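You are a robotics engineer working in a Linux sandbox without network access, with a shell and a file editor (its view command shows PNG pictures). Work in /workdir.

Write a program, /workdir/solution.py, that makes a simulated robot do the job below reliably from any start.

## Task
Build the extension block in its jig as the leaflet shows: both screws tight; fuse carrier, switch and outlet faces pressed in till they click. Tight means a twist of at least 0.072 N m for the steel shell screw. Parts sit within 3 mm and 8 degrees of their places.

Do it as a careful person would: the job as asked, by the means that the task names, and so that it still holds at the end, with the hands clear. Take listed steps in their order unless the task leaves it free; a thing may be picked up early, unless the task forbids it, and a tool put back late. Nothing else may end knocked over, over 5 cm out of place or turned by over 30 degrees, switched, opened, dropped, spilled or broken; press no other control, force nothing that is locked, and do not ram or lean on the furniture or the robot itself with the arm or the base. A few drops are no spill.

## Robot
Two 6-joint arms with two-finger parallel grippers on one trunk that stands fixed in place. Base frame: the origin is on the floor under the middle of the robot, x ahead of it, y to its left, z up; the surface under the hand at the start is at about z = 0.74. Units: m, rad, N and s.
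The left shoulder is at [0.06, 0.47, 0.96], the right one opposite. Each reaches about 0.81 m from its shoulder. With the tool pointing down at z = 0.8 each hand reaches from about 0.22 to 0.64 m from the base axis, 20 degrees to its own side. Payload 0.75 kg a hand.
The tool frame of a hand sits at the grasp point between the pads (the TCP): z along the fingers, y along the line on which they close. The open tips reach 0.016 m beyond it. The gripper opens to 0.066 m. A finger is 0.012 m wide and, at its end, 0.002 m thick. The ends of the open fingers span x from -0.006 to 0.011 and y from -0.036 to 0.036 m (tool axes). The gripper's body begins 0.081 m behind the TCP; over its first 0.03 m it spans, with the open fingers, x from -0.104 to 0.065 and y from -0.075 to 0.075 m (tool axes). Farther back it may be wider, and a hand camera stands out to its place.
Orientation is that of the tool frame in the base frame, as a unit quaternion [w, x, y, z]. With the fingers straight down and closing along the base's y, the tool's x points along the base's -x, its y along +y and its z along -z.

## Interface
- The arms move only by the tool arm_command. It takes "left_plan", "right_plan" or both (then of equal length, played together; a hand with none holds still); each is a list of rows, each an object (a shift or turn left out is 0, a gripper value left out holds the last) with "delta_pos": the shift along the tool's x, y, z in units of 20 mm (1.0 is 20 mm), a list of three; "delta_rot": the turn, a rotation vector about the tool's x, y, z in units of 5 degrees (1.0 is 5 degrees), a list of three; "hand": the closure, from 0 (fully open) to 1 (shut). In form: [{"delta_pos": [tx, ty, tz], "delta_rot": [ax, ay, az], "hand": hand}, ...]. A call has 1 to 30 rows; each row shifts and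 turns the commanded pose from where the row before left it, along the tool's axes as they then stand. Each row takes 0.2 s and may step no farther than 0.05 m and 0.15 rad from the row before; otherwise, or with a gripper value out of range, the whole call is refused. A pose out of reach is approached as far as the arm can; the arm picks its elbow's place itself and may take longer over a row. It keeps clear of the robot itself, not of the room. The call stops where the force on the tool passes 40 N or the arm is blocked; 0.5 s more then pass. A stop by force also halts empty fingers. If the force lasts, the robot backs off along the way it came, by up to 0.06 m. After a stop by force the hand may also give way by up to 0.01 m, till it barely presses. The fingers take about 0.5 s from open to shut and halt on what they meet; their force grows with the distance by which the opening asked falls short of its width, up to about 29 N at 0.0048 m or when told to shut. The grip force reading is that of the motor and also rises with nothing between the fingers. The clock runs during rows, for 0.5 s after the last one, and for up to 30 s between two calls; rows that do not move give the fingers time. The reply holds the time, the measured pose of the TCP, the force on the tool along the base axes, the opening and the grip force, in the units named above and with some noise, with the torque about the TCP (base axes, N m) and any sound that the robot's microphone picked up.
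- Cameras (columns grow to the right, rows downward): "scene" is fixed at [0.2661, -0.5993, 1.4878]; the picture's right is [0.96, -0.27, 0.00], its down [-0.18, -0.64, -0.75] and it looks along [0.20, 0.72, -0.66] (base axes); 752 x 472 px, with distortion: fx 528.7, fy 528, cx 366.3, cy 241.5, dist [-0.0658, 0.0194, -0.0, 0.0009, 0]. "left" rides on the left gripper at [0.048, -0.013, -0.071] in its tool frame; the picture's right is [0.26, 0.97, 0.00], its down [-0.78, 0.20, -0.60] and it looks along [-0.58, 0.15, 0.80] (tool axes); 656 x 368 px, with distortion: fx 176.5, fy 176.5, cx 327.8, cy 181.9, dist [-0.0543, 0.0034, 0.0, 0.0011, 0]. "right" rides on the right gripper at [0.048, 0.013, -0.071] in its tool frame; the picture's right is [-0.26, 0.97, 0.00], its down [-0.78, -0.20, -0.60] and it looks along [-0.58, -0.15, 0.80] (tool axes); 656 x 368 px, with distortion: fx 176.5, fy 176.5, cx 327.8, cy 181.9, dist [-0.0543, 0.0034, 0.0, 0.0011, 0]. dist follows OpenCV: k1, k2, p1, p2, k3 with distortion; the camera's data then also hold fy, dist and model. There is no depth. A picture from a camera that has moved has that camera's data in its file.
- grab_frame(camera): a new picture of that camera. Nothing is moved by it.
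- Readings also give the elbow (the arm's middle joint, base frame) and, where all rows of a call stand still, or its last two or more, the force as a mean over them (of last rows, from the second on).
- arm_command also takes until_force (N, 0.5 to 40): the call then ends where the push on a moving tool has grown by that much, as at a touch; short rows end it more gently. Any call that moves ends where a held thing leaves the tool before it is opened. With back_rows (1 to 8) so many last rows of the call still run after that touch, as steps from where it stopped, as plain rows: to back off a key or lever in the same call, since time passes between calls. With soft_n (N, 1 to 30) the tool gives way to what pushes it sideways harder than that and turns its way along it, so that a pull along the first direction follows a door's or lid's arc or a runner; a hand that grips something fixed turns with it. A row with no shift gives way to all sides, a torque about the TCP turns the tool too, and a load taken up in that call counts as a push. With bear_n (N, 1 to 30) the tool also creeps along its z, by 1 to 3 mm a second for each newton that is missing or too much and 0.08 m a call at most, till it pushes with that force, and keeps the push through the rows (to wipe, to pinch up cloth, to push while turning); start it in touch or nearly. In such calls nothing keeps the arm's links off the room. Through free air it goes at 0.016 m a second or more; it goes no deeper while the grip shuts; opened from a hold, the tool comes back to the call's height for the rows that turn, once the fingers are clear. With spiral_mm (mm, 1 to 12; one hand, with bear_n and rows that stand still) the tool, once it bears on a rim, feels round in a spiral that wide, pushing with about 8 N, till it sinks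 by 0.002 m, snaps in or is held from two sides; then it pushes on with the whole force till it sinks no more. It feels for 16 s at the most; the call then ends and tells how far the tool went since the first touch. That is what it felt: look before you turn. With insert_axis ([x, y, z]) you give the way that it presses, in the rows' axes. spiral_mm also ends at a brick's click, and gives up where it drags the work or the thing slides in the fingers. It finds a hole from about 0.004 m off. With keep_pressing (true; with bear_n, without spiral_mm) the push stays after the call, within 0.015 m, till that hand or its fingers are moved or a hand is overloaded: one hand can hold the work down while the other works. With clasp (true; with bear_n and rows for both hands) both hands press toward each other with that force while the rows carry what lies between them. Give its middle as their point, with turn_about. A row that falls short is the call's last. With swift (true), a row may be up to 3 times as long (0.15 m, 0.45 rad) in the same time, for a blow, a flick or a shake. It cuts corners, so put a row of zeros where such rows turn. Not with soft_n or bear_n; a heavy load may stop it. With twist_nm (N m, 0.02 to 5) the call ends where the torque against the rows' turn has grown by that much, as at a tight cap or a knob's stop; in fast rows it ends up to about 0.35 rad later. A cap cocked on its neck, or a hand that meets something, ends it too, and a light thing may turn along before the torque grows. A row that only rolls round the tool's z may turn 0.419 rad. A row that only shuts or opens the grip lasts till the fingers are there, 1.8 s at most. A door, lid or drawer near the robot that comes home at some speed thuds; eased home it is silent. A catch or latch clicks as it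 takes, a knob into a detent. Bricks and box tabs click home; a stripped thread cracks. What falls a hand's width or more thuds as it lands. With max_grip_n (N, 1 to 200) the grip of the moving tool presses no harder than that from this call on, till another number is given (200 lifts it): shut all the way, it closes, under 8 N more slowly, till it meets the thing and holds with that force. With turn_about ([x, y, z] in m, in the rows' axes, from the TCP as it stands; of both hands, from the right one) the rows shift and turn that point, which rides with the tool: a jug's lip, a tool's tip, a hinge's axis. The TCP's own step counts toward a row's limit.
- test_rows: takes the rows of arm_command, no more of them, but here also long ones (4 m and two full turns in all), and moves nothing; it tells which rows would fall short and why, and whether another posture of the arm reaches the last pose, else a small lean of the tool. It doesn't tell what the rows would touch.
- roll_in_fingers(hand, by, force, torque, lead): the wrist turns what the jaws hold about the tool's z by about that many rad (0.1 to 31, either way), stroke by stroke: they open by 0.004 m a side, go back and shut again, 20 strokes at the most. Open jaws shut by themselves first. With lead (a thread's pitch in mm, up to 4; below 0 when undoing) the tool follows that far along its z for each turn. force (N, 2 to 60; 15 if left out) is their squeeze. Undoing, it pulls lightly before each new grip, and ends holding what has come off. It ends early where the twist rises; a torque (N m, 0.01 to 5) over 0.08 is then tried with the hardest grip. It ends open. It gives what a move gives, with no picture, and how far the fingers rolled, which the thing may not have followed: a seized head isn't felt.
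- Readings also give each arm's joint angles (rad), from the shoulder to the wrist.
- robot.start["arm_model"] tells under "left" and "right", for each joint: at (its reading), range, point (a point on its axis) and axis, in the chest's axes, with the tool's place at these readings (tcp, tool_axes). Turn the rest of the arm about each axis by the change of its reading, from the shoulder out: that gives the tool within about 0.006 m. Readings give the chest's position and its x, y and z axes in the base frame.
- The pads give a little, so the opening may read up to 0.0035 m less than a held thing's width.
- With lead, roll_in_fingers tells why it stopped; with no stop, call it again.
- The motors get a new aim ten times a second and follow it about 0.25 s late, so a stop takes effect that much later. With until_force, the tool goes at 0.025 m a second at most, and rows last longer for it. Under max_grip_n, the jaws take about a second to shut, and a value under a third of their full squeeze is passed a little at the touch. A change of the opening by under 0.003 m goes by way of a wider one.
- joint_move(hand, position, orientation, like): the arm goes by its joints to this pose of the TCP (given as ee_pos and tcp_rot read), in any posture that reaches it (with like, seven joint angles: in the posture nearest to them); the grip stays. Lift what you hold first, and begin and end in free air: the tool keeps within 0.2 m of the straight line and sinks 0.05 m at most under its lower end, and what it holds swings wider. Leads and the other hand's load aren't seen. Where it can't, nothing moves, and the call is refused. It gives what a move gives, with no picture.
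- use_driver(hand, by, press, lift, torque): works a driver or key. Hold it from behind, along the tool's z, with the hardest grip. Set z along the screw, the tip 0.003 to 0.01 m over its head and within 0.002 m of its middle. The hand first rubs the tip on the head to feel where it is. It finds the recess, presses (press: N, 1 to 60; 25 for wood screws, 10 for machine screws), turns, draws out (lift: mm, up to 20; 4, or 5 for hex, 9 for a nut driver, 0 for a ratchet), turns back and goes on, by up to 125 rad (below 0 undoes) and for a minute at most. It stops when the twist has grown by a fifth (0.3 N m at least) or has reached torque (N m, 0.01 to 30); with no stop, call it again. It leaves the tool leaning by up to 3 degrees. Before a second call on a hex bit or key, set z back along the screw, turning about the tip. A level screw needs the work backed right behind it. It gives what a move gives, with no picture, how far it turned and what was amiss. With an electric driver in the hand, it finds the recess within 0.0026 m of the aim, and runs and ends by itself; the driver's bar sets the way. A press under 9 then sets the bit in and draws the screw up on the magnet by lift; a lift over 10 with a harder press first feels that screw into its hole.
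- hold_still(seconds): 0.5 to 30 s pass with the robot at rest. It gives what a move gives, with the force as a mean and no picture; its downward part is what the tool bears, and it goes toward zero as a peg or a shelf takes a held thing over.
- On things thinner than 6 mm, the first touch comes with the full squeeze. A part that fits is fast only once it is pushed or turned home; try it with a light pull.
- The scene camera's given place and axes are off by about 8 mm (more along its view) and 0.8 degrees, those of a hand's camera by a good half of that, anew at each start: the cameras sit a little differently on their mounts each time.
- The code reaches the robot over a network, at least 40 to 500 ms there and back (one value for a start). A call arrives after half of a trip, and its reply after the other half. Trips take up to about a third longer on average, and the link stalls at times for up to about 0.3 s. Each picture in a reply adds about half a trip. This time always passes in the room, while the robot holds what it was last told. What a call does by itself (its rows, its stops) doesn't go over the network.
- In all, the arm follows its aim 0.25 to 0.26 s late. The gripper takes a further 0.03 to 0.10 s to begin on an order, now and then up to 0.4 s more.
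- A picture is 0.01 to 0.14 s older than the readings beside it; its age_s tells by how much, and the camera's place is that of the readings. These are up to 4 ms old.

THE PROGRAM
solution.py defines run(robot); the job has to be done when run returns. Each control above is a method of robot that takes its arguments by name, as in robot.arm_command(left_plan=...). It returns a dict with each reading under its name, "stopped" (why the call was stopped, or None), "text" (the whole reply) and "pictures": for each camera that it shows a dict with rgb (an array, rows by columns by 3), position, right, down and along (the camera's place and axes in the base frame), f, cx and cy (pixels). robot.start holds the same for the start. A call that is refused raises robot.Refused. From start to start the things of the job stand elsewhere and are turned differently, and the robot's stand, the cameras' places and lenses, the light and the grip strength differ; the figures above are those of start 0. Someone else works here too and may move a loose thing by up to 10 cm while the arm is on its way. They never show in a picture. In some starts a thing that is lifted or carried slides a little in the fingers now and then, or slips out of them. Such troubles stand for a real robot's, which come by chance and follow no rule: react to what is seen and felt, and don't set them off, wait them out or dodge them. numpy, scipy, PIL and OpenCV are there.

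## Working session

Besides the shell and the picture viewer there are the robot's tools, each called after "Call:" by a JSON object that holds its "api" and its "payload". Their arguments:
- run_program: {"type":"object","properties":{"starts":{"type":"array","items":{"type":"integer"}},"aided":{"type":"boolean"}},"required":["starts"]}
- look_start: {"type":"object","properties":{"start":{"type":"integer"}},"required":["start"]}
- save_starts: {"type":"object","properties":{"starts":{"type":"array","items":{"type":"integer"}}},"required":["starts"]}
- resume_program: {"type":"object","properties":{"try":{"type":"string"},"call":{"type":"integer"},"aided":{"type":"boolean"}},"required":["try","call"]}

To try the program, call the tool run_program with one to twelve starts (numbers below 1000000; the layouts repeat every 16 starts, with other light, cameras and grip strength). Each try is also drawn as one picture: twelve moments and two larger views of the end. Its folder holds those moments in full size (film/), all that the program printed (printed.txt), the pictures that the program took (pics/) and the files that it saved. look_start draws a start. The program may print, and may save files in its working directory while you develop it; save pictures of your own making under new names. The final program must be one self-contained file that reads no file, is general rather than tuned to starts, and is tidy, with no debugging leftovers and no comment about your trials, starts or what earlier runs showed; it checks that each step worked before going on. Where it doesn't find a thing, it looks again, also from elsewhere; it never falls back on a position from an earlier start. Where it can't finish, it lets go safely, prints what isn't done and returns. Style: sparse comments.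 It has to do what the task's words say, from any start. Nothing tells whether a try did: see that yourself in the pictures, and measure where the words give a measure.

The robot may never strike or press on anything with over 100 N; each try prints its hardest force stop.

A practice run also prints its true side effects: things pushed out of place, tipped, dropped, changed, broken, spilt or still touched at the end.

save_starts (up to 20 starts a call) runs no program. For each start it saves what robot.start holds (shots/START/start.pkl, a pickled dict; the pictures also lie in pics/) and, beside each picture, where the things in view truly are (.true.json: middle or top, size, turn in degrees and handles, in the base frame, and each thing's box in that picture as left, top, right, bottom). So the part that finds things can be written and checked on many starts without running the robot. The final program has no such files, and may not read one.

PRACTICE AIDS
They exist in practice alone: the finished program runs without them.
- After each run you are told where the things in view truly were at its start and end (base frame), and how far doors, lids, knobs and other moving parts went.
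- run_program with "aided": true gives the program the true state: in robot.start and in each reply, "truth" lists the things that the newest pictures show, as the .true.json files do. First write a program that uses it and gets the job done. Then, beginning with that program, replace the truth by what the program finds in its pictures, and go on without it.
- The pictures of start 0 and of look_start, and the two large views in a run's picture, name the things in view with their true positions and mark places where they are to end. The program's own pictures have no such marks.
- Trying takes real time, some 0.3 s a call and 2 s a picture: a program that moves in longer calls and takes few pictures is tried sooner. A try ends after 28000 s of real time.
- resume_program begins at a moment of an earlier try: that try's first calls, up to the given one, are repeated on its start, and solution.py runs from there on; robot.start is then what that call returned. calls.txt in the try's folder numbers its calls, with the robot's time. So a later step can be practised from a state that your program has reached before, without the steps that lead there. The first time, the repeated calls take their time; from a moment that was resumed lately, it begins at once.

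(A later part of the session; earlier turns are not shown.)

Call:
{"api": "run_program", "payload": {"starts": [16,18,19,21,25,26,27,30,33,38,45], "aided": true}}

```text
start 16: the program ran to its end; ended at 5076 s after 2305 calls; force stops 0; side effects: block lower was pushed out of place; picture: runs/030_start16/film.png
truly, at the start (base frame, m): grey cord sleeve middle [0.478, 0.155, 0.762], turned -61.0 degrees; upper block shell middle [0.389, 0.036, 0.759], turned 98.0 degrees; brass contact strip middle [0.59, 0.25, 0.761], turned -90.0 degrees; brass contact strip middle [0.55, 0.25, 0.761], turned -90.0 degrees; blue fuse carrier middle [0.492, 0.057, 0.767], turned 131.0 degrees; black mains switch middle [0.586, -0.243, 0.75], turned -3.0 degrees; steel shell screw middle [0.356, -0.136, 0.75], turned 16.0 degrees; steel shell screw middle [0.485, -0.123, 0.762], turned -52.0 degrees; pink outlet face middle [0.429, 0.324, 0.752], turned 103.0 degrees; pink outlet face middle [0.369, 0.198, 0.753], turned 68.0 degrees; pink outlet face middle [0.657, 0.337, 0.746], turned -93.0 degrees; cross screwdriver middle [0.444, -0.192, 0.858], turned 92.0 degrees; panda eye middle [0.478, 0.405, 0.761], turned -90.0 degrees; black panda ear middle [0.424, 0.485, 0.763], turned -90.0 degrees; pink panda nose middle [0.478, 0.46, 0.761], turned -90.0 degrees; panda eye middle [0.478, 0.515, 0.761], turned -90.0 degrees
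truly, at the end (base frame, m): upper block shell middle [0.654, 0.164, 0.771], turned 74.0 degrees; blue fuse carrier middle [0.661, 0.191, 0.765], turned 73.0 degrees; black mains switch middle [0.668, 0.218, 0.765], turned 73.0 degrees; steel shell screw middle [0.447, 0.041, 0.762], turned 12.0 degrees; pink outlet face middle [0.444, 0.093, 0.758], turned 90.0 degrees; pink outlet face middle [0.597, 0.151, 0.758], turned 143.0 degrees; pink outlet face middle [0.553, 0.087, 0.758], turned -53.0 degrees; brass frame screw middle [0.42, -0.517, 0.764], turned -90.0 degrees; black panda ear middle [0.424, 0.485, 0.763], turned -90.0 degrees; brass frame screw middle [0.42, -0.553, 0.764], turned -90.0 degrees; black panda ear middle [0.424, 0.545, 0.763], turned -90.0 degrees; grey dimmer module middle [0.45, -0.43, 0.77], turned -90.0 degrees; cream switch module middle [0.45, -0.375, 0.768], turned -90.0 degrees; pink panda nose middle [0.478, 0.46, 0.761], turned -90.0 degrees; panda eye middle [0.478, 0.515, 0.761], turned -90.0 degrees; cross screwdriver middle [0.442, -0.192, 0.858], turned 44.0 degrees
Not done: fit screw, fit screw, tighten screw, tighten screw, fit outlet face, fit outlet face, fit outlet face

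start 18: the program ran to its end; ended at 2060 s after 1096 calls; force stops 0; side effects: none; picture: runs/030_start18/film.png
truly, at the start (base frame, m): grey cord sleeve middle [0.332, -0.036, 0.75], turned -26.0 degrees; upper block shell middle [0.444, -0.049, 0.759], turned -88.0 degrees; brass contact strip middle [0.59, 0.25, 0.761], turned -90.0 degrees; brass contact strip middle [0.55, 0.25, 0.761], turned -90.0 degrees; blue fuse carrier middle [0.557, -0.104, 0.767], turned -70.0 degrees; black mains switch middle [0.615, 0.111, 0.768], turned 96.0 degrees; steel shell screw middle [0.377, 0.135, 0.75], turned -58.0 degrees; pink outlet face middle [0.309, 0.019, 0.746], turned -100.0 degrees; pink outlet face middle [0.622, 0.041, 0.758], turned 154.0 degrees; pink outlet face middle [0.457, 0.156, 0.758], turned -87.0 degrees; cross screwdriver middle [0.444, -0.192, 0.858], turned 92.0 degrees; extension block work board middle [0.505, 0.045, 0.775], turned -90.0 degrees; lower block shell middle [0.55, 0.045, 0.765], turned -90.0 degrees; black panda ear middle [0.424, 0.485, 0.763], turned -90.0 degrees; cross screwdriver middle [0.574, -0.289, 0.858], turned 92.0 degrees; panda eye middle [0.478, 0.515, 0.761], turned -90.0 degrees
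truly, at the end (base frame, m): upper block shell middle [0.55, 0.045, 0.775], turned -90.0 degrees; blue fuse carrier middle [0.549, 0.018, 0.77], turned -91.0 degrees; black mains switch middle [0.549, -0.01, 0.771], turned 90.0 degrees; steel shell screw middle [0.551, 0.146, 0.776], turned 148.0 degrees; steel shell screw middle [0.549, -0.033, 0.776], turned -177.0 degrees; pink outlet face middle [0.55, 0.083, 0.782], turned 89.0 degrees; pink outlet face middle [0.55, 0.049, 0.782], turned 90.0 degrees; pink outlet face middle [0.55, 0.117, 0.782], turned 90.0 degrees; brass frame screw middle [0.42, -0.517, 0.764], turned -90.0 degrees; black panda ear middle [0.424, 0.485, 0.763], turned -90.0 degrees; brass frame screw middle [0.42, -0.553, 0.764], turned -90.0 degrees; black panda ear middle [0.424, 0.545, 0.763], turned -90.0 degrees; grey dimmer module middle [0.45, -0.43, 0.77], turned -90.0 degrees; cream switch module middle [0.45, -0.375, 0.768], turned -90.0 degrees; pink panda nose middle [0.478, 0.46, 0.761], turned -90.0 degrees; cross screwdriver middle [0.443, -0.19, 0.858], turned 18.0 degrees

start 19: the program ran to its end; ended at 1964 s after 1084 calls; force stops 0; side effects: none; picture: runs/030_start19/film.png
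truly, at the start (base frame, m): grey cord sleeve middle [0.675, -0.192, 0.762], turned -57.0 degrees; upper block shell middle [0.493, -0.055, 0.759], turned -90.0 degrees; brass contact strip middle [0.64, 0.15, 0.761], turned -90.0 degrees; brass contact strip middle [0.6, 0.15, 0.761], turned -90.0 degrees; blue fuse carrier middle [0.414, -0.116, 0.746], turned -92.0 degrees; black mains switch middle [0.667, -0.343, 0.75], turned -156.0 degrees; steel shell screw middle [0.53, -0.301, 0.762], turned 67.0 degrees; steel shell screw middle [0.457, -0.27, 0.762], turned 163.0 degrees; pink outlet face middle [0.353, 0.114, 0.746], turned -1.0 degrees; pink outlet face middle [0.507, 0.117, 0.758], turned -113.0 degrees; pink outlet face middle [0.375, -0.018, 0.746], turned -129.0 degrees; cross screwdriver middle [0.494, -0.292, 0.858], turned 92.0 degrees; extension block work board middle [0.555, -0.055, 0.775], turned -90.0 degrees; panda eye middle [0.528, 0.305, 0.761], turned -90.0 degrees; lower block shell middle [0.6, -0.055, 0.765], turned -90.0 degrees; cross screwdriver middle [0.624, -0.389, 0.858], turned 92.0 degrees
truly, at the end (base frame, m): upper block shell middle [0.599, -0.053, 0.775], turned -90.0 degrees; blue fuse carrier middle [0.599, -0.081, 0.77], turned 89.0 degrees; black mains switch middle [0.599, -0.109, 0.771], turned 90.0 degrees; steel shell screw middle [0.599, 0.047, 0.776], turned -120.0 degrees; steel shell screw middle [0.599, -0.132, 0.776], turned -24.0 degrees; pink outlet face middle [0.599, 0.019, 0.782], turned -90.0 degrees; pink outlet face middle [0.599, -0.015, 0.782], turned -90.0 degrees; pink outlet face middle [0.599, -0.049, 0.782], turned 90.0 degrees; cross screwdriver middle [0.498, -0.289, 0.858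], turned 111.0 degrees; black panda ear middle [0.474, 0.445, 0.763], turned -90.0 degrees; black panda ear middle [0.474, 0.385, 0.763], turned -90.0 degrees; cream switch module middle [0.5, -0.475, 0.768], turned -90.0 degrees; grey dimmer module middle [0.5, -0.53, 0.77], turned -90.0 degrees; white socket module middle [0.5, -0.42, 0.765], turned -90.0 degrees; panda eye middle [0.528, 0.415, 0.761], turned -90.0 degrees; pink panda nose middle [0.528, 0.36, 0.761], turned -90.0 degrees

start 21: the program ran to its end; ended at 2220 s after 1221 calls; force stops 0; side effects: none; picture: runs/030_start21/film.png
truly, at the start (base frame, m): grey cord sleeve middle [0.614, 0.148, 0.762], turned 158.0 degrees; upper block shell middle [0.443, 0.045, 0.759], turned -90.0 degrees; brass contact strip middle [0.59, 0.25, 0.761], turned -90.0 degrees; brass contact strip middle [0.55, 0.25, 0.761], turned -90.0 degrees; blue fuse carrier middle [0.401, -0.114, 0.767], turned -169.0 degrees; black mains switch middle [0.603, -0.144, 0.768], turned -77.0 degrees; steel shell screw middle [0.339, 0.043, 0.75], turned -117.0 degrees; steel shell screw middle [0.372, 0.061, 0.75], turned -41.0 degrees; pink outlet face middle [0.716, 0.313, 0.746], turned -137.0 degrees; pink outlet face middle [0.35, -0.077, 0.746], turned -90.0 degrees; pink outlet face middle [0.323, 0.158, 0.746], turned 145.0 degrees; cross screwdriver middle [0.444, -0.192, 0.858], turned 92.0 degrees; extension block work board middle [0.505, 0.045, 0.775], turned -90.0 degrees; lower block shell middle [0.55, 0.045, 0.765], turned -90.0 degrees; cross screwdriver middle [0.574, -0.289, 0.858], turned 92.0 degrees; white socket module middle [0.45, -0.32, 0.765], turned -90.0 degrees
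truly, at the end (base frame, m): upper block shell middle [0.549, 0.046, 0.775], turned -91.0 degrees; blue fuse carrier middle [0.549, 0.018, 0.77], turned -91.0 degrees; black mains switch middle [0.549, -0.01, 0.771], turned 89.0 degrees; steel shell screw middle [0.548, -0.033, 0.776], turned 100.0 degrees; steel shell screw middle [0.55, 0.146, 0.776], turned 53.0 degrees; pink outlet face middle [0.549, 0.05, 0.782], turned 89.0 degrees; pink outlet face middle [0.55, 0.118, 0.782], turned 90.0 degrees; pink outlet face middle [0.55, 0.084, 0.782], turned -91.0 degrees; brass frame screw middle [0.42, -0.517, 0.764], turned -90.0 degrees; black panda ear middle [0.424, 0.485, 0.763], turned -90.0 degrees; brass frame screw middle [0.42, -0.553, 0.764], turned -90.0 degrees; black panda ear middle [0.424, 0.545, 0.763], turned -90.0 degrees; grey dimmer module middle [0.45, -0.43, 0.77], turned -90.0 degrees; cream switch module middle [0.45, -0.375, 0.768], turned -90.0 degrees; pink panda nose middle [0.478, 0.46, 0.761], turned -90.0 degrees; cross screwdriver middle [0.442, -0.19, 0.858], turned 16.0 degrees

start 25: the program ran to its end; ended at 2751 s after 1415 calls; force stops 1, the hardest at 40 N; side effects: none; picture: runs/030_start25/film.png
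truly, at the start (base frame, m): grey cord sleeve middle [0.615, -0.184, 0.762], turned -44.0 degrees; upper block shell middle [0.443, 0.045, 0.759], turned -90.0 degrees; brass contact strip middle [0.59, 0.25, 0.761], turned -90.0 degrees; brass contact strip middle [0.55, 0.25, 0.761], turned -90.0 degrees; blue fuse carrier middle [0.408, -0.087, 0.767], turned 81.0 degrees; black mains switch middle [0.361, 0.033, 0.756], turned -1.0 degrees; steel shell screw middle [0.59, -0.135, 0.762], turned 170.0 degrees; steel shell screw middle [0.575, -0.228, 0.743], turned 103.0 degrees; pink outlet face middle [0.468, 0.292, 0.758], turned 35.0 degrees; pink outlet face middle [0.328, 0.161, 0.746], turned -34.0 degrees; pink outlet face middle [0.31, 0.052, 0.746], turned 170.0 degrees; cross screwdriver middle [0.444, -0.192, 0.858], turned 92.0 degrees; cross screwdriver middle [0.574, -0.289, 0.858], turned 92.0 degrees; extension block work board middle [0.505, 0.045, 0.775], turned -90.0 degrees; white socket module middle [0.45, -0.32, 0.765], turned -90.0 degrees; panda eye middle [0.478, 0.405, 0.761], turned -90.0 degrees
truly, at the end (base frame, m): grey cord sleeve middle [0.549, -0.061, 0.765], turned -91.0 degrees; upper block shell middle [0.55, 0.044, 0.775], turned -90.0 degrees; blue fuse carrier middle [0.549, 0.017, 0.77], turned 89.0 degrees; black mains switch middle [0.549, -0.011, 0.771], turned -91.0 degrees; steel shell screw middle [0.55, 0.145, 0.776], turned -155.0 degrees; steel shell screw middle [0.549, -0.034, 0.776], turned -101.0 degrees; pink outlet face middle [0.55, 0.048, 0.782], turned 89.0 degrees; pink outlet face middle [0.55, 0.082, 0.782], turned -90.0 degrees; pink outlet face middle [0.55, 0.116, 0.782], turned 90.0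 degrees; brass frame screw middle [0.42, -0.517, 0.764], turned -90.0 degrees; brass frame screw middle [0.42, -0.553, 0.764], turned -90.0 degrees; black panda ear middle [0.424, 0.485, 0.763], turned -90.0 degrees; grey dimmer module middle [0.45, -0.43, 0.77], turned -90.0 degrees; black panda ear middle [0.424, 0.545, 0.763], turned -90.0 degrees; cream switch module middle [0.45, -0.375, 0.768], turned -90.0 degrees; cross screwdriver middle [0.445, -0.193, 0.858], turned 1.0 degrees
Not done: fit screw

start 26: the program ran to its end; ended at 2721 s after 1278 calls; force stops 0; side effects: none; picture: runs/030_start26/film.png
truly, at the start (base frame, m): grey cord sleeve middle [0.481, 0.084, 0.762], turned -44.0 degrees; upper block shell middle [0.34, 0.199, 0.753], turned 82.0 degrees; brass contact strip middle [0.59, 0.25, 0.761], turned -90.0 degrees; brass contact strip middle [0.55, 0.25, 0.761], turned -90.0 degrees; blue fuse carrier middle [0.664, -0.194, 0.755], turned -119.0 degrees; black mains switch middle [0.434, -0.036, 0.768], turned 48.0 degrees; steel shell screw middle [0.499, -0.059, 0.762], turned -128.0 degrees; steel shell screw middle [0.437, 0.086, 0.762], turned -20.0 degrees; pink outlet face middle [0.634, 0.192, 0.755], turned 90.0 degrees; pink outlet face middle [0.429, 0.331, 0.751], turned 162.0 degrees; pink outlet face middle [0.374, 0.035, 0.754], turned 21.0 degrees; cross screwdriver middle [0.444, -0.192, 0.858], turned 92.0 degrees; panda eye middle [0.478, 0.405, 0.761], turned -90.0 degrees; cross screwdriver middle [0.574, -0.289, 0.858], turned 92.0 degrees; white socket module middle [0.45, -0.32, 0.765], turned -90.0 degrees; pink panda nose middle [0.478, 0.46, 0.761], turned -90.0 degrees
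truly, at the end (base frame, m): upper block shell middle [0.55, 0.044, 0.775], turned -90.0 degrees; blue fuse carrier middle [0.55, 0.017, 0.77], turned -91.0 degrees; black mains switch middle [0.55, -0.011, 0.771], turned -91.0 degrees; steel shell screw middle [0.549, -0.034, 0.776], turned -71.0 degrees; steel shell screw middle [0.551, 0.145, 0.776], turned 176.0 degrees; pink outlet face middle [0.55, 0.048, 0.782], turned -91.0 degrees; pink outlet face middle [0.55, 0.082, 0.782], turned 89.0 degrees; pink outlet face middle [0.551, 0.116, 0.782], turned -90.0 degrees; black panda ear middle [0.424, 0.485, 0.763], turned -90.0 degrees; brass frame screw middle [0.42, -0.517, 0.764], turned -90.0 degrees; black panda ear middle [0.424, 0.545, 0.763], turned -90.0 degrees; brass frame screw middle [0.42, -0.553, 0.764], turned -90.0 degrees; grey dimmer module middle [0.45, -0.43, 0.77], turned -90.0 degrees; cream switch module middle [0.45, -0.375, 0.768], turned -90.0 degrees; pink panda nose middle [0.478, 0.46, 0.761], turned -90.0 degrees; panda eye middle [0.478, 0.515, 0.761], turned -90.0 degrees

start 27: the program ran to its end; ended at 2741 s after 1452 calls; force stops 0; side effects: none; picture: runs/030_start27/film.png
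truly, at the start (base frame, m): grey cord sleeve middle [0.651, -0.219, 0.749], turned -105.0 degrees; upper block shell middle [0.337, 0.127, 0.753], turned -106.0 degrees; brass contact strip middle [0.59, 0.25, 0.761], turned -90.0 degrees; brass contact strip middle [0.55, 0.25, 0.761], turned -90.0 degrees; blue fuse carrier middle [0.396, -0.064, 0.767], turned 91.0 degrees; black mains switch middle [0.349, -0.106, 0.756], turned -128.0 degrees; steel shell screw middle [0.425, 0.125, 0.762], turned -41.0 degrees; steel shell screw middle [0.625, -0.168, 0.762], turned 108.0 degrees; pink outlet face middle [0.411, 0.308, 0.758], turned -164.0 degrees; pink outlet face middle [0.304, -0.044, 0.746], turned -33.0 degrees; pink outlet face middle [0.473, 0.165, 0.758], turned -49.0 degrees; cross screwdriver middle [0.444, -0.192, 0.858], turned 92.0 degrees; cross screwdriver middle [0.574, -0.289, 0.858], turned 92.0 degrees; extension block work board middle [0.505, 0.045, 0.775], turned -90.0 degrees; white socket module middle [0.45, -0.32, 0.765], turned -90.0 degrees; lower block shell middle [0.55, 0.045, 0.765], turned -90.0 degrees
truly, at the end (base frame, m): grey cord sleeve middle [0.549, -0.059, 0.765], turned -91.0 degrees; upper block shell middle [0.549, 0.047, 0.775], turned -91.0 degrees; blue fuse carrier middle [0.549, 0.018, 0.77], turned 89.0 degrees; black mains switch middle [0.549, -0.01, 0.771], turned 90.0 degrees; steel shell screw middle [0.55, 0.146, 0.776], turned 153.0 degrees; steel shell screw middle [0.548, -0.033, 0.776], turned -158.0 degrees; pink outlet face middle [0.55, 0.051, 0.782], turned -91.0 degrees; pink outlet face middle [0.55, 0.085, 0.782], turned 90.0 degrees; pink outlet face middle [0.55, 0.119, 0.782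], turned -90.0 degrees; brass frame screw middle [0.42, -0.517, 0.764], turned -90.0 degrees; brass frame screw middle [0.42, -0.553, 0.764], turned -90.0 degrees; black panda ear middle [0.424, 0.485, 0.763], turned -90.0 degrees; grey dimmer module middle [0.45, -0.43, 0.77], turned -90.0 degrees; black panda ear middle [0.424, 0.545, 0.763], turned -90.0 degrees; cream switch module middle [0.45, -0.375, 0.768], turned -90.0 degrees; cross screwdriver middle [0.445, -0.199, 0.858], turned 17.0 degrees

start 30: the program ran to its end; ended at 2255 s after 1102 calls; force stops 0; side effects: none; picture: runs/030_start30/film.png
truly, at the start (base frame, m): grey cord sleeve middle [0.34, -0.108, 0.75], turned -97.0 degrees; upper block shell middle [0.443, 0.045, 0.759], turned -90.0 degrees; brass contact strip middle [0.59, 0.25, 0.761], turned -90.0 degrees; brass contact strip middle [0.55, 0.25, 0.761], turned -90.0 degrees; blue fuse carrier middle [0.42, -0.107, 0.767], turned -49.0 degrees; black mains switch middle [0.349, -0.051, 0.756], turned 60.0 degrees; steel shell screw middle [0.496, -0.01, 0.762], turned 12.0 degrees; steel shell screw middle [0.523, -0.197, 0.762], turned -38.0 degrees; pink outlet face middle [0.454, 0.198, 0.758], turned 102.0 degrees; pink outlet face middle [0.621, 0.061, 0.758], turned 55.0 degrees; pink outlet face middle [0.334, 0.027, 0.746], turned 96.0 degrees; cross screwdriver middle [0.444, -0.192, 0.858], turned 92.0 degrees; extension block work board middle [0.505, 0.045, 0.775], turned -90.0 degrees; cross screwdriver middle [0.574, -0.289, 0.858], turned 92.0 degrees; lower block shell middle [0.55, 0.045, 0.765], turned -90.0 degrees; white socket module middle [0.45, -0.32, 0.765], turned -90.0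 degrees
truly, at the end (base frame, m): upper block shell middle [0.55, 0.044, 0.775], turned -91.0 degrees; blue fuse carrier middle [0.55, 0.016, 0.77], turned -89.0 degrees; black mains switch middle [0.549, -0.012, 0.771], turned 90.0 degrees; steel shell screw middle [0.551, 0.144, 0.776], turned 59.0 degrees; steel shell screw middle [0.549, -0.035, 0.776], turned 45.0 degrees; pink outlet face middle [0.551, 0.116, 0.782], turned -91.0 degrees; pink outlet face middle [0.55, 0.048, 0.782], turned -91.0 degrees; pink outlet face middle [0.551, 0.082, 0.782], turned -91.0 degrees; black panda ear middle [0.424, 0.485, 0.763], turned -90.0 degrees; brass frame screw middle [0.42, -0.517, 0.764], turned -90.0 degrees; black panda ear middle [0.424, 0.545, 0.763], turned -90.0 degrees; brass frame screw middle [0.42, -0.553, 0.764], turned -90.0 degrees; grey dimmer module middle [0.45, -0.43, 0.77], turned -90.0 degrees; pink panda nose middle [0.478, 0.46, 0.761], turned -90.0 degrees; cream switch module middle [0.45, -0.375, 0.768], turned -90.0 degrees; panda eye middle [0.478, 0.405, 0.761], turned -90.0 degrees

start 33: the program ran to its end; ended at 2155 s after 1109 calls; force stops 0; side effects: none; picture: runs/030_start33/film.png
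truly, at the start (base frame, m): grey cord sleeve middle [0.612, -0.182, 0.762], turned 162.0 degrees; upper block shell middle [0.443, 0.045, 0.759], turned -90.0 degrees; brass contact strip middle [0.59, 0.25, 0.761], turned -90.0 degrees; brass contact strip middle [0.55, 0.25, 0.761], turned -90.0 degrees; blue fuse carrier middle [0.599, -0.036, 0.767], turned -165.0 degrees; black mains switch middle [0.61, -0.082, 0.768], turned -90.0 degrees; steel shell screw middle [0.342, -0.099, 0.75], turned -161.0 degrees; steel shell screw middle [0.507, -0.24, 0.75], turned 178.0 degrees; pink outlet face middle [0.475, 0.329, 0.748], turned -81.0 degrees; pink outlet face middle [0.313, -0.041, 0.746], turned -153.0 degrees; pink outlet face middle [0.313, 0.07, 0.746], turned -30.0 degrees; red switch rocker middle [0.445, -0.63, 0.757], turned -90.0 degrees; brass frame screw middle [0.42, -0.553, 0.764], turned -90.0 degrees; panda eye middle [0.478, 0.405, 0.761], turned -90.0 degrees; brass frame screw middle [0.42, -0.517, 0.764], turned -90.0 degrees; pink cover plate middle [0.545, -0.695, 0.759], turned -90.0 degrees
truly, at the end (base frame, m): upper block shell middle [0.55, 0.047, 0.775], turned -91.0 degrees; blue fuse carrier middle [0.549, 0.018, 0.77], turned -91.0 degrees; black mains switch middle [0.549, -0.01, 0.771], turned -91.0 degrees; steel shell screw middle [0.55, 0.146, 0.776], turned -178.0 degrees; steel shell screw middle [0.548, -0.033, 0.776], turned 158.0 degrees; pink outlet face middle [0.55, 0.119, 0.782], turned 90.0 degrees; pink outlet face middle [0.55, 0.051, 0.782], turned 89.0 degrees; pink outlet face middle [0.55, 0.085, 0.782], turned 90.0 degrees; black panda ear middle [0.424, 0.485, 0.763], turned -90.0 degrees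; brass frame screw middle [0.42, -0.517, 0.764], turned -90.0 degrees; black panda ear middle [0.424, 0.545, 0.763], turned -90.0 degrees; brass frame screw middle [0.42, -0.553, 0.764], turned -90.0 degrees; grey dimmer module middle [0.45, -0.43, 0.77], turned -90.0 degrees; cream switch module middle [0.45, -0.375, 0.768], turned -90.0 degrees; pink panda nose middle [0.478, 0.46, 0.761], turned -90.0 degrees; panda eye middle [0.478, 0.515, 0.761], turned -90.0 degrees

start 38: the program ran to its end; ended at 440 s after 207 calls; force stops 0; side effects: none; picture: runs/030_start38/film.png
truly, at the start (base frame, m): grey cord sleeve middle [0.54, -0.239, 0.75], turned 162.0 degrees; upper block shell middle [0.388, 0.082, 0.759], turned -9.0 degrees; brass contact strip middle [0.59, 0.25, 0.761], turned -90.0 degrees; brass contact strip middle [0.55, 0.25, 0.761], turned -90.0 degrees; blue fuse carrier middle [0.536, -0.189, 0.767], turned 106.0 degrees; black mains switch middle [0.34, -0.218, 0.753], turned -72.0 degrees; steel shell screw middle [0.491, -0.129, 0.762], turned -172.0 degrees; steel shell screw middle [0.359, 0.165, 0.75], turned 105.0 degrees; pink outlet face middle [0.499, 0.322, 0.753], turned -163.0 degrees; pink outlet face middle [0.397, 0.296, 0.758], turned 26.0 degrees; pink outlet face middle [0.341, -0.005, 0.746], turned 21.0 degrees; cross screwdriver middle [0.444, -0.192, 0.858], turned 92.0 degrees; cross screwdriver middle [0.574, -0.289, 0.858], turned 92.0 degrees; white socket module middle [0.45, -0.32, 0.765], turned -90.0 degrees; extension block work board middle [0.505, 0.045, 0.775], turned -90.0 degrees; lower block shell middle [0.55, 0.045, 0.765], turned -90.0 degrees
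truly, at the end (base frame, m): grey cord sleeve middle [0.584, -0.162, 0.762], turned -31.0 degrees; upper block shell middle [0.446, 0.045, 0.759], turned -90.0 degrees; brass contact strip middle [0.59, 0.25, 0.761], turned -90.0 degrees; brass contact strip middle [0.55, 0.25, 0.761], turned -90.0 degrees; blue fuse carrier middle [0.536, -0.189, 0.767], turned 106.0 degrees; black mains switch middle [0.34, -0.218, 0.753], turned -72.0 degrees; steel shell screw middle [0.491, -0.129, 0.762], turned -172.0 degrees; steel shell screw middle [0.505, 0.196, 0.762], turned -110.0 degrees; pink outlet face middle [0.459, 0.256, 0.758], turned -91.0 degrees; pink outlet face middle [0.397, 0.296, 0.758], turned 26.0 degrees; pink outlet face middle [0.443, 0.193, 0.758], turned -90.0 degrees; black panda ear middle [0.424, 0.485, 0.763], turned -90.0 degrees; black panda ear middle [0.424, 0.545, 0.763], turned -90.0 degrees; grey dimmer module middle [0.45, -0.43, 0.77], turned -90.0 degrees; pink panda nose middle [0.478, 0.46, 0.761], turned -90.0 degrees; cream switch module middle [0.45, -0.375, 0.768], turned -90.0 degrees
Stopped: Trouble('the switch could not be cleared away').
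Not done: fit contact strip, fit contact strip, fit switch, fit fuse carrier, fit cord sleeve, fit upper shell, fit screw, fit screw, tighten screw, tighten screw, fit outlet face, fit outlet face, fit outlet face

start 45: the program ran to its end; ended at 317 s after 150 calls; force stops 0; side effects: none; picture: runs/030_start45/film.png
truly, at the start (base frame, m): grey cord sleeve middle [0.507, -0.177, 0.762], turned 93.0 degrees; upper block shell middle [0.443, 0.045, 0.759], turned -90.0 degrees; brass contact strip middle [0.59, 0.25, 0.761], turned -90.0 degrees; brass contact strip middle [0.55, 0.25, 0.761], turned -90.0 degrees; blue fuse carrier middle [0.363, -0.185, 0.746], turned 94.0 degrees; black mains switch middle [0.589, -0.215, 0.768], turned -109.0 degrees; steel shell screw middle [0.343, -0.077, 0.75], turned 87.0 degrees; pink outlet face middle [0.614, 0.103, 0.758], turned 11.0 degrees; pink outlet face middle [0.365, 0.128, 0.752], turned 96.0 degrees; pink outlet face middle [0.293, 0.236, 0.746], turned 0.0 degrees; cross screwdriver middle [0.444, -0.192, 0.858], turned 92.0 degrees; extension block work board middle [0.505, 0.045, 0.775], turned -90.0 degrees; lower block shell middle [0.55, 0.045, 0.765], turned -90.0 degrees; panda eye middle [0.478, 0.405, 0.761], turned -90.0 degrees; cross screwdriver middle [0.574, -0.289, 0.858], turned 92.0 degrees; white socket module middle [0.45, -0.32, 0.765], turned -90.0 degrees
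truly, at the end (base frame, m): grey cord sleeve middle [0.507, -0.177, 0.762], turned 93.0 degrees; upper block shell middle [0.443, 0.045, 0.759], turned -90.0 degrees; brass contact strip middle [0.59, 0.25, 0.761], turned -90.0 degrees; brass contact strip middle [0.55, 0.25, 0.761], turned -90.0 degrees; blue fuse carrier middle [0.363, -0.185, 0.746], turned 94.0 degrees; black mains switch middle [0.589, -0.215, 0.768], turned -109.0 degrees; steel shell screw middle [0.507, 0.194, 0.762], turned 175.0 degrees; pink outlet face middle [0.614, 0.103, 0.758], turned 11.0 degrees; pink outlet face middle [0.446, 0.254, 0.758], turned 90.0 degrees; pink outlet face middle [0.445, 0.195, 0.758], turned 90.0 degrees; grey dimmer module middle [0.45, -0.43, 0.77], turned -90.0 degrees; pink panda nose middle [0.478, 0.46, 0.761], turned -90.0 degrees; panda eye middle [0.478, 0.515, 0.761], turned -90.0 degrees; cream switch module middle [0.45, -0.375, 0.768], turned -90.0 degrees; panda eye middle [0.478, 0.405, 0.761], turned -90.0 degrees; cross screwdriver middle [0.444, -0.192, 0.858], turned 92.0 degrees
Stopped: Trouble('the fuse carrier could not be cleared away').
Not done: fit contact strip, fit contact strip, fit switch, fit fuse carrier, fit cord sleeve, fit upper shell, fit screw, fit screw, tighten screw, tighten screw, fit outlet face, fit outlet face, fit outlet face
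```

```bash
cd /workdir; sort -k2 -n -r /tmp/memlog.txt | head -3; for d in runs/030_*; do echo $d $(stat -c '%w' $d/log.txt | cut -c12-19) $(stat -c '%y' $d/log.txt | cut -c12-19) $(tail -1 $d/log.txt | cut -c1-30) pics $(ls $d/pics | grep -c png) snaps $(grep -o "snap" $d/log.txt | wc -l) pops $(grep -o "pop" $d/log.txt | wc -l) crack $(grep -c crack $d/log.txt) thud $(grep -c thud $d/log.txt) $(grep -o "DRIVEN.*" $d/log.txt); done; for d in runs/030_*; do echo == $d; grep -E "TROUBLE|SKIPPED|^[a-zA-Z_.]*(Trouble|Lost|Error)" $d/log.txt | cut -c1-130 | head -40; done
```

```text
nohup: failed to run command 'setsid': No such file or directory
runs/030_start16 16:34:35 17:55:30 [2305 5076s c350] END 7 [ 1.2 pics 574 snaps 3 pops 1 crack 0 thud 0
runs/030_start18 16:33:16 17:13:34 [1096 2060s c72] END 0 [ 0.1 pics 142 snaps 5 pops 0 crack 0 thud 0 DRIVEN True DRIVEN True
runs/030_start19 16:34:08 17:14:02 [1084 1964s c57] END 0 [-0.7 pics 121 snaps 5 pops 0 crack 0 thud 0 DRIVEN True DRIVEN True
runs/030_start21 16:34:57 17:19:02 [1221 2220s c57] END 0 [-0.5 pics 139 snaps 7 pops 2 crack 0 thud 0 DRIVEN True DRIVEN True
runs/030_start25 16:34:58 17:24:34 [1415 2751s c133] END 1 [ 0.1 pics 273 snaps 5 pops 0 crack 0 thud 0 DRIVEN True DRIVEN True
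runs/030_start26 16:33:28 17:24:52 [1278 2721s c82] END 0 [ 0.1 - pics 160 snaps 6 pops 1 crack 0 thud 0 DRIVEN True DRIVEN True
runs/030_start27 16:34:10 17:26:14 [1452 2741s c102] END 0 [-0.2 pics 188 snaps 5 pops 0 crack 0 thud 0 DRIVEN True DRIVEN True
runs/030_start30 16:35:09 17:17:51 [1102 2255s c65] END 0 [ 0.3 - pics 140 snaps 5 pops 0 crack 0 thud 0 DRIVEN True DRIVEN True
runs/030_start33 16:33:37 17:16:15 [1109 2154s c57] END 0 [-0.2 pics 127 snaps 6 pops 1 crack 0 thud 0 DRIVEN True DRIVEN True
runs/030_start38 16:34:08 16:40:31 [207 440s c39] END 13 [0. 0. 0 pics 38 snaps 0 pops 0 crack 0 thud 0
runs/030_start45 16:33:26 16:38:23 [150 317s c38] END 13 [0. 0. 0 pics 37 snaps 0 pops 0 crack 0 thud 0
== runs/030_start16
[744 1491s c85] TROUBLE the screw is not in its seat
[886 1780s c105] TROUBLE no way to grip the screw
[905 1828s c113] TROUBLE no way to grip the screw
[981 2015s c126] SKIPPED fit screw Skip() 
[1019 2079s c127] TROUBLE the screw found no rim
[1050 2126s c128] TROUBLE the screw is not held as it should be
[1167 2394s c146] TROUBLE the screw found no rim
[1278 2660s c162] TROUBLE the screw is not held as it should be
[1288 2687s c163] SKIPPED fit screw Skip() 
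[1288 2687s c163] SKIPPED tighten screw StopIteration() Traceback (most recent call last):
[1288 2687s c163] SKIPPED tighten screw StopIteration() Traceback (most recent call last):
[1377 2873s c165] TROUBLE the outlet face is not in its seat
[1448 3016s c169] TROUBLE the outlet face is not in its seat
[1557 3245s c183] TROUBLE the outlet face does not go in
[1590 3310s c187] SKIPPED fit outlet face Skip() 
[1594 3314s c187] TROUBLE the outlet face is not where it was
[1606 3349s c191] TROUBLE no way to grip the outlet face
[1626 3407s c202] TROUBLE no way to grip the outlet face
[1720 3654s c221] TROUBLE no way to grip the outlet face
[1740 3700s c231] TROUBLE no way to grip the outlet face
[1753 3738s c236] TROUBLE no way to grip the outlet face
[1856 4002s c258] TROUBLE no way to grip the outlet face
[1892 4098s c268] SKIPPED fit outlet face Skip() 
[1892 4098s c270] TROUBLE no way to grip the outlet face
[1949 4256s c293] TROUBLE no way to grip the outlet face
[1971 4340s c300] TROUBLE no way to grip the outlet face
[2032 4511s c325] TROUBLE no way to grip the outlet face
[2093 4660s c341] TROUBLE the arm was stopped on its way
[2131 4732s c343] TROUBLE the outlet face found no rim
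[2206 4877s c347] TROUBLE the outlet face found no rim
[2212 4897s c347] SKIPPED fit outlet face Skip() 
== runs/030_start18
[96 226s c30] TROUBLE the cord sleeve is not where it was
[951 1796s c61] TROUBLE the outlet face is not where it was
== runs/030_start19
== runs/030_start21
[40 102s c23] TROUBLE the outlet face is not where it was
[589 996s c37] TROUBLE the screw does not go in
[619 1042s c37] TROUBLE the screw is not held as it should be
[640 1092s c39] TROUBLE the screw is not held as it should be
== runs/030_start25
[156 328s c42] TROUBLE the switch is not where it was
[183 394s c46] TROUBLE the screw is not where it was
[519 950s c61] TROUBLE the screw is not where it was
[583 1072s c69] TROUBLE the screw is not where it was
[622 1157s c76] TROUBLE the screw is not held as it should be
[665 1268s c83] TROUBLE the screw is not where it was
[717 1388s c91] TROUBLE the screw is not held as it should be
[884 1724s c116] SKIPPED fit screw Skip() 
== runs/030_start26
[1077 2306s c78] TROUBLE the planned grip does not suit the outlet face
[1093 2336s c78] TROUBLE the outlet face is not held as it should be
== runs/030_start27
[576 1077s c56] TROUBLE the cord sleeve does not go in
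[601 1105s c56] TROUBLE the cord sleeve is not held as it should be
[776 1390s c66] TROUBLE the screw is not where it was
[864 1575s c82] TROUBLE the screw is not where it was
[1344 2552s c99] TROUBLE the outlet face is not where it was
== runs/030_start30
[46 139s c29] TROUBLE the outlet face is not where it was
[340 703s c38] TROUBLE the planned grip does not suit the fuse carrier
[515 1021s c45] TROUBLE the screw is not in its seat
[952 1958s c58] TROUBLE the planned grip does not suit the outlet face
[958 1973s c59] TROUBLE the outlet face is not where it was
== runs/030_start33
[438 839s c35] TROUBLE the arm was stopped on its way
== runs/030_start38
[141 317s c37] TROUBLE the arm was stopped on its way
[200 426s c38] TROUBLE the arm was stopped on its way
[202 430s c38] TROUBLE the arm was stopped on its way
[203 431s c39] TROUBLE the arm was stopped on its way
[204 432s c39] TROUBLE the arm was stopped on its way
[205 433s c39] TROUBLE the arm was stopped on its way
== runs/030_start45
[115 249s c37] TROUBLE the arm was stopped on its way
[144 304s c37] TROUBLE the arm was stopped on its way
[146 307s c38] TROUBLE the arm was stopped on its way
[147 308s c38] TROUBLE the arm was stopped on its way
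[148 309s c38] TROUBLE the arm was stopped on its way
[149 310s c38] TROUBLE the arm was stopped on its way
```

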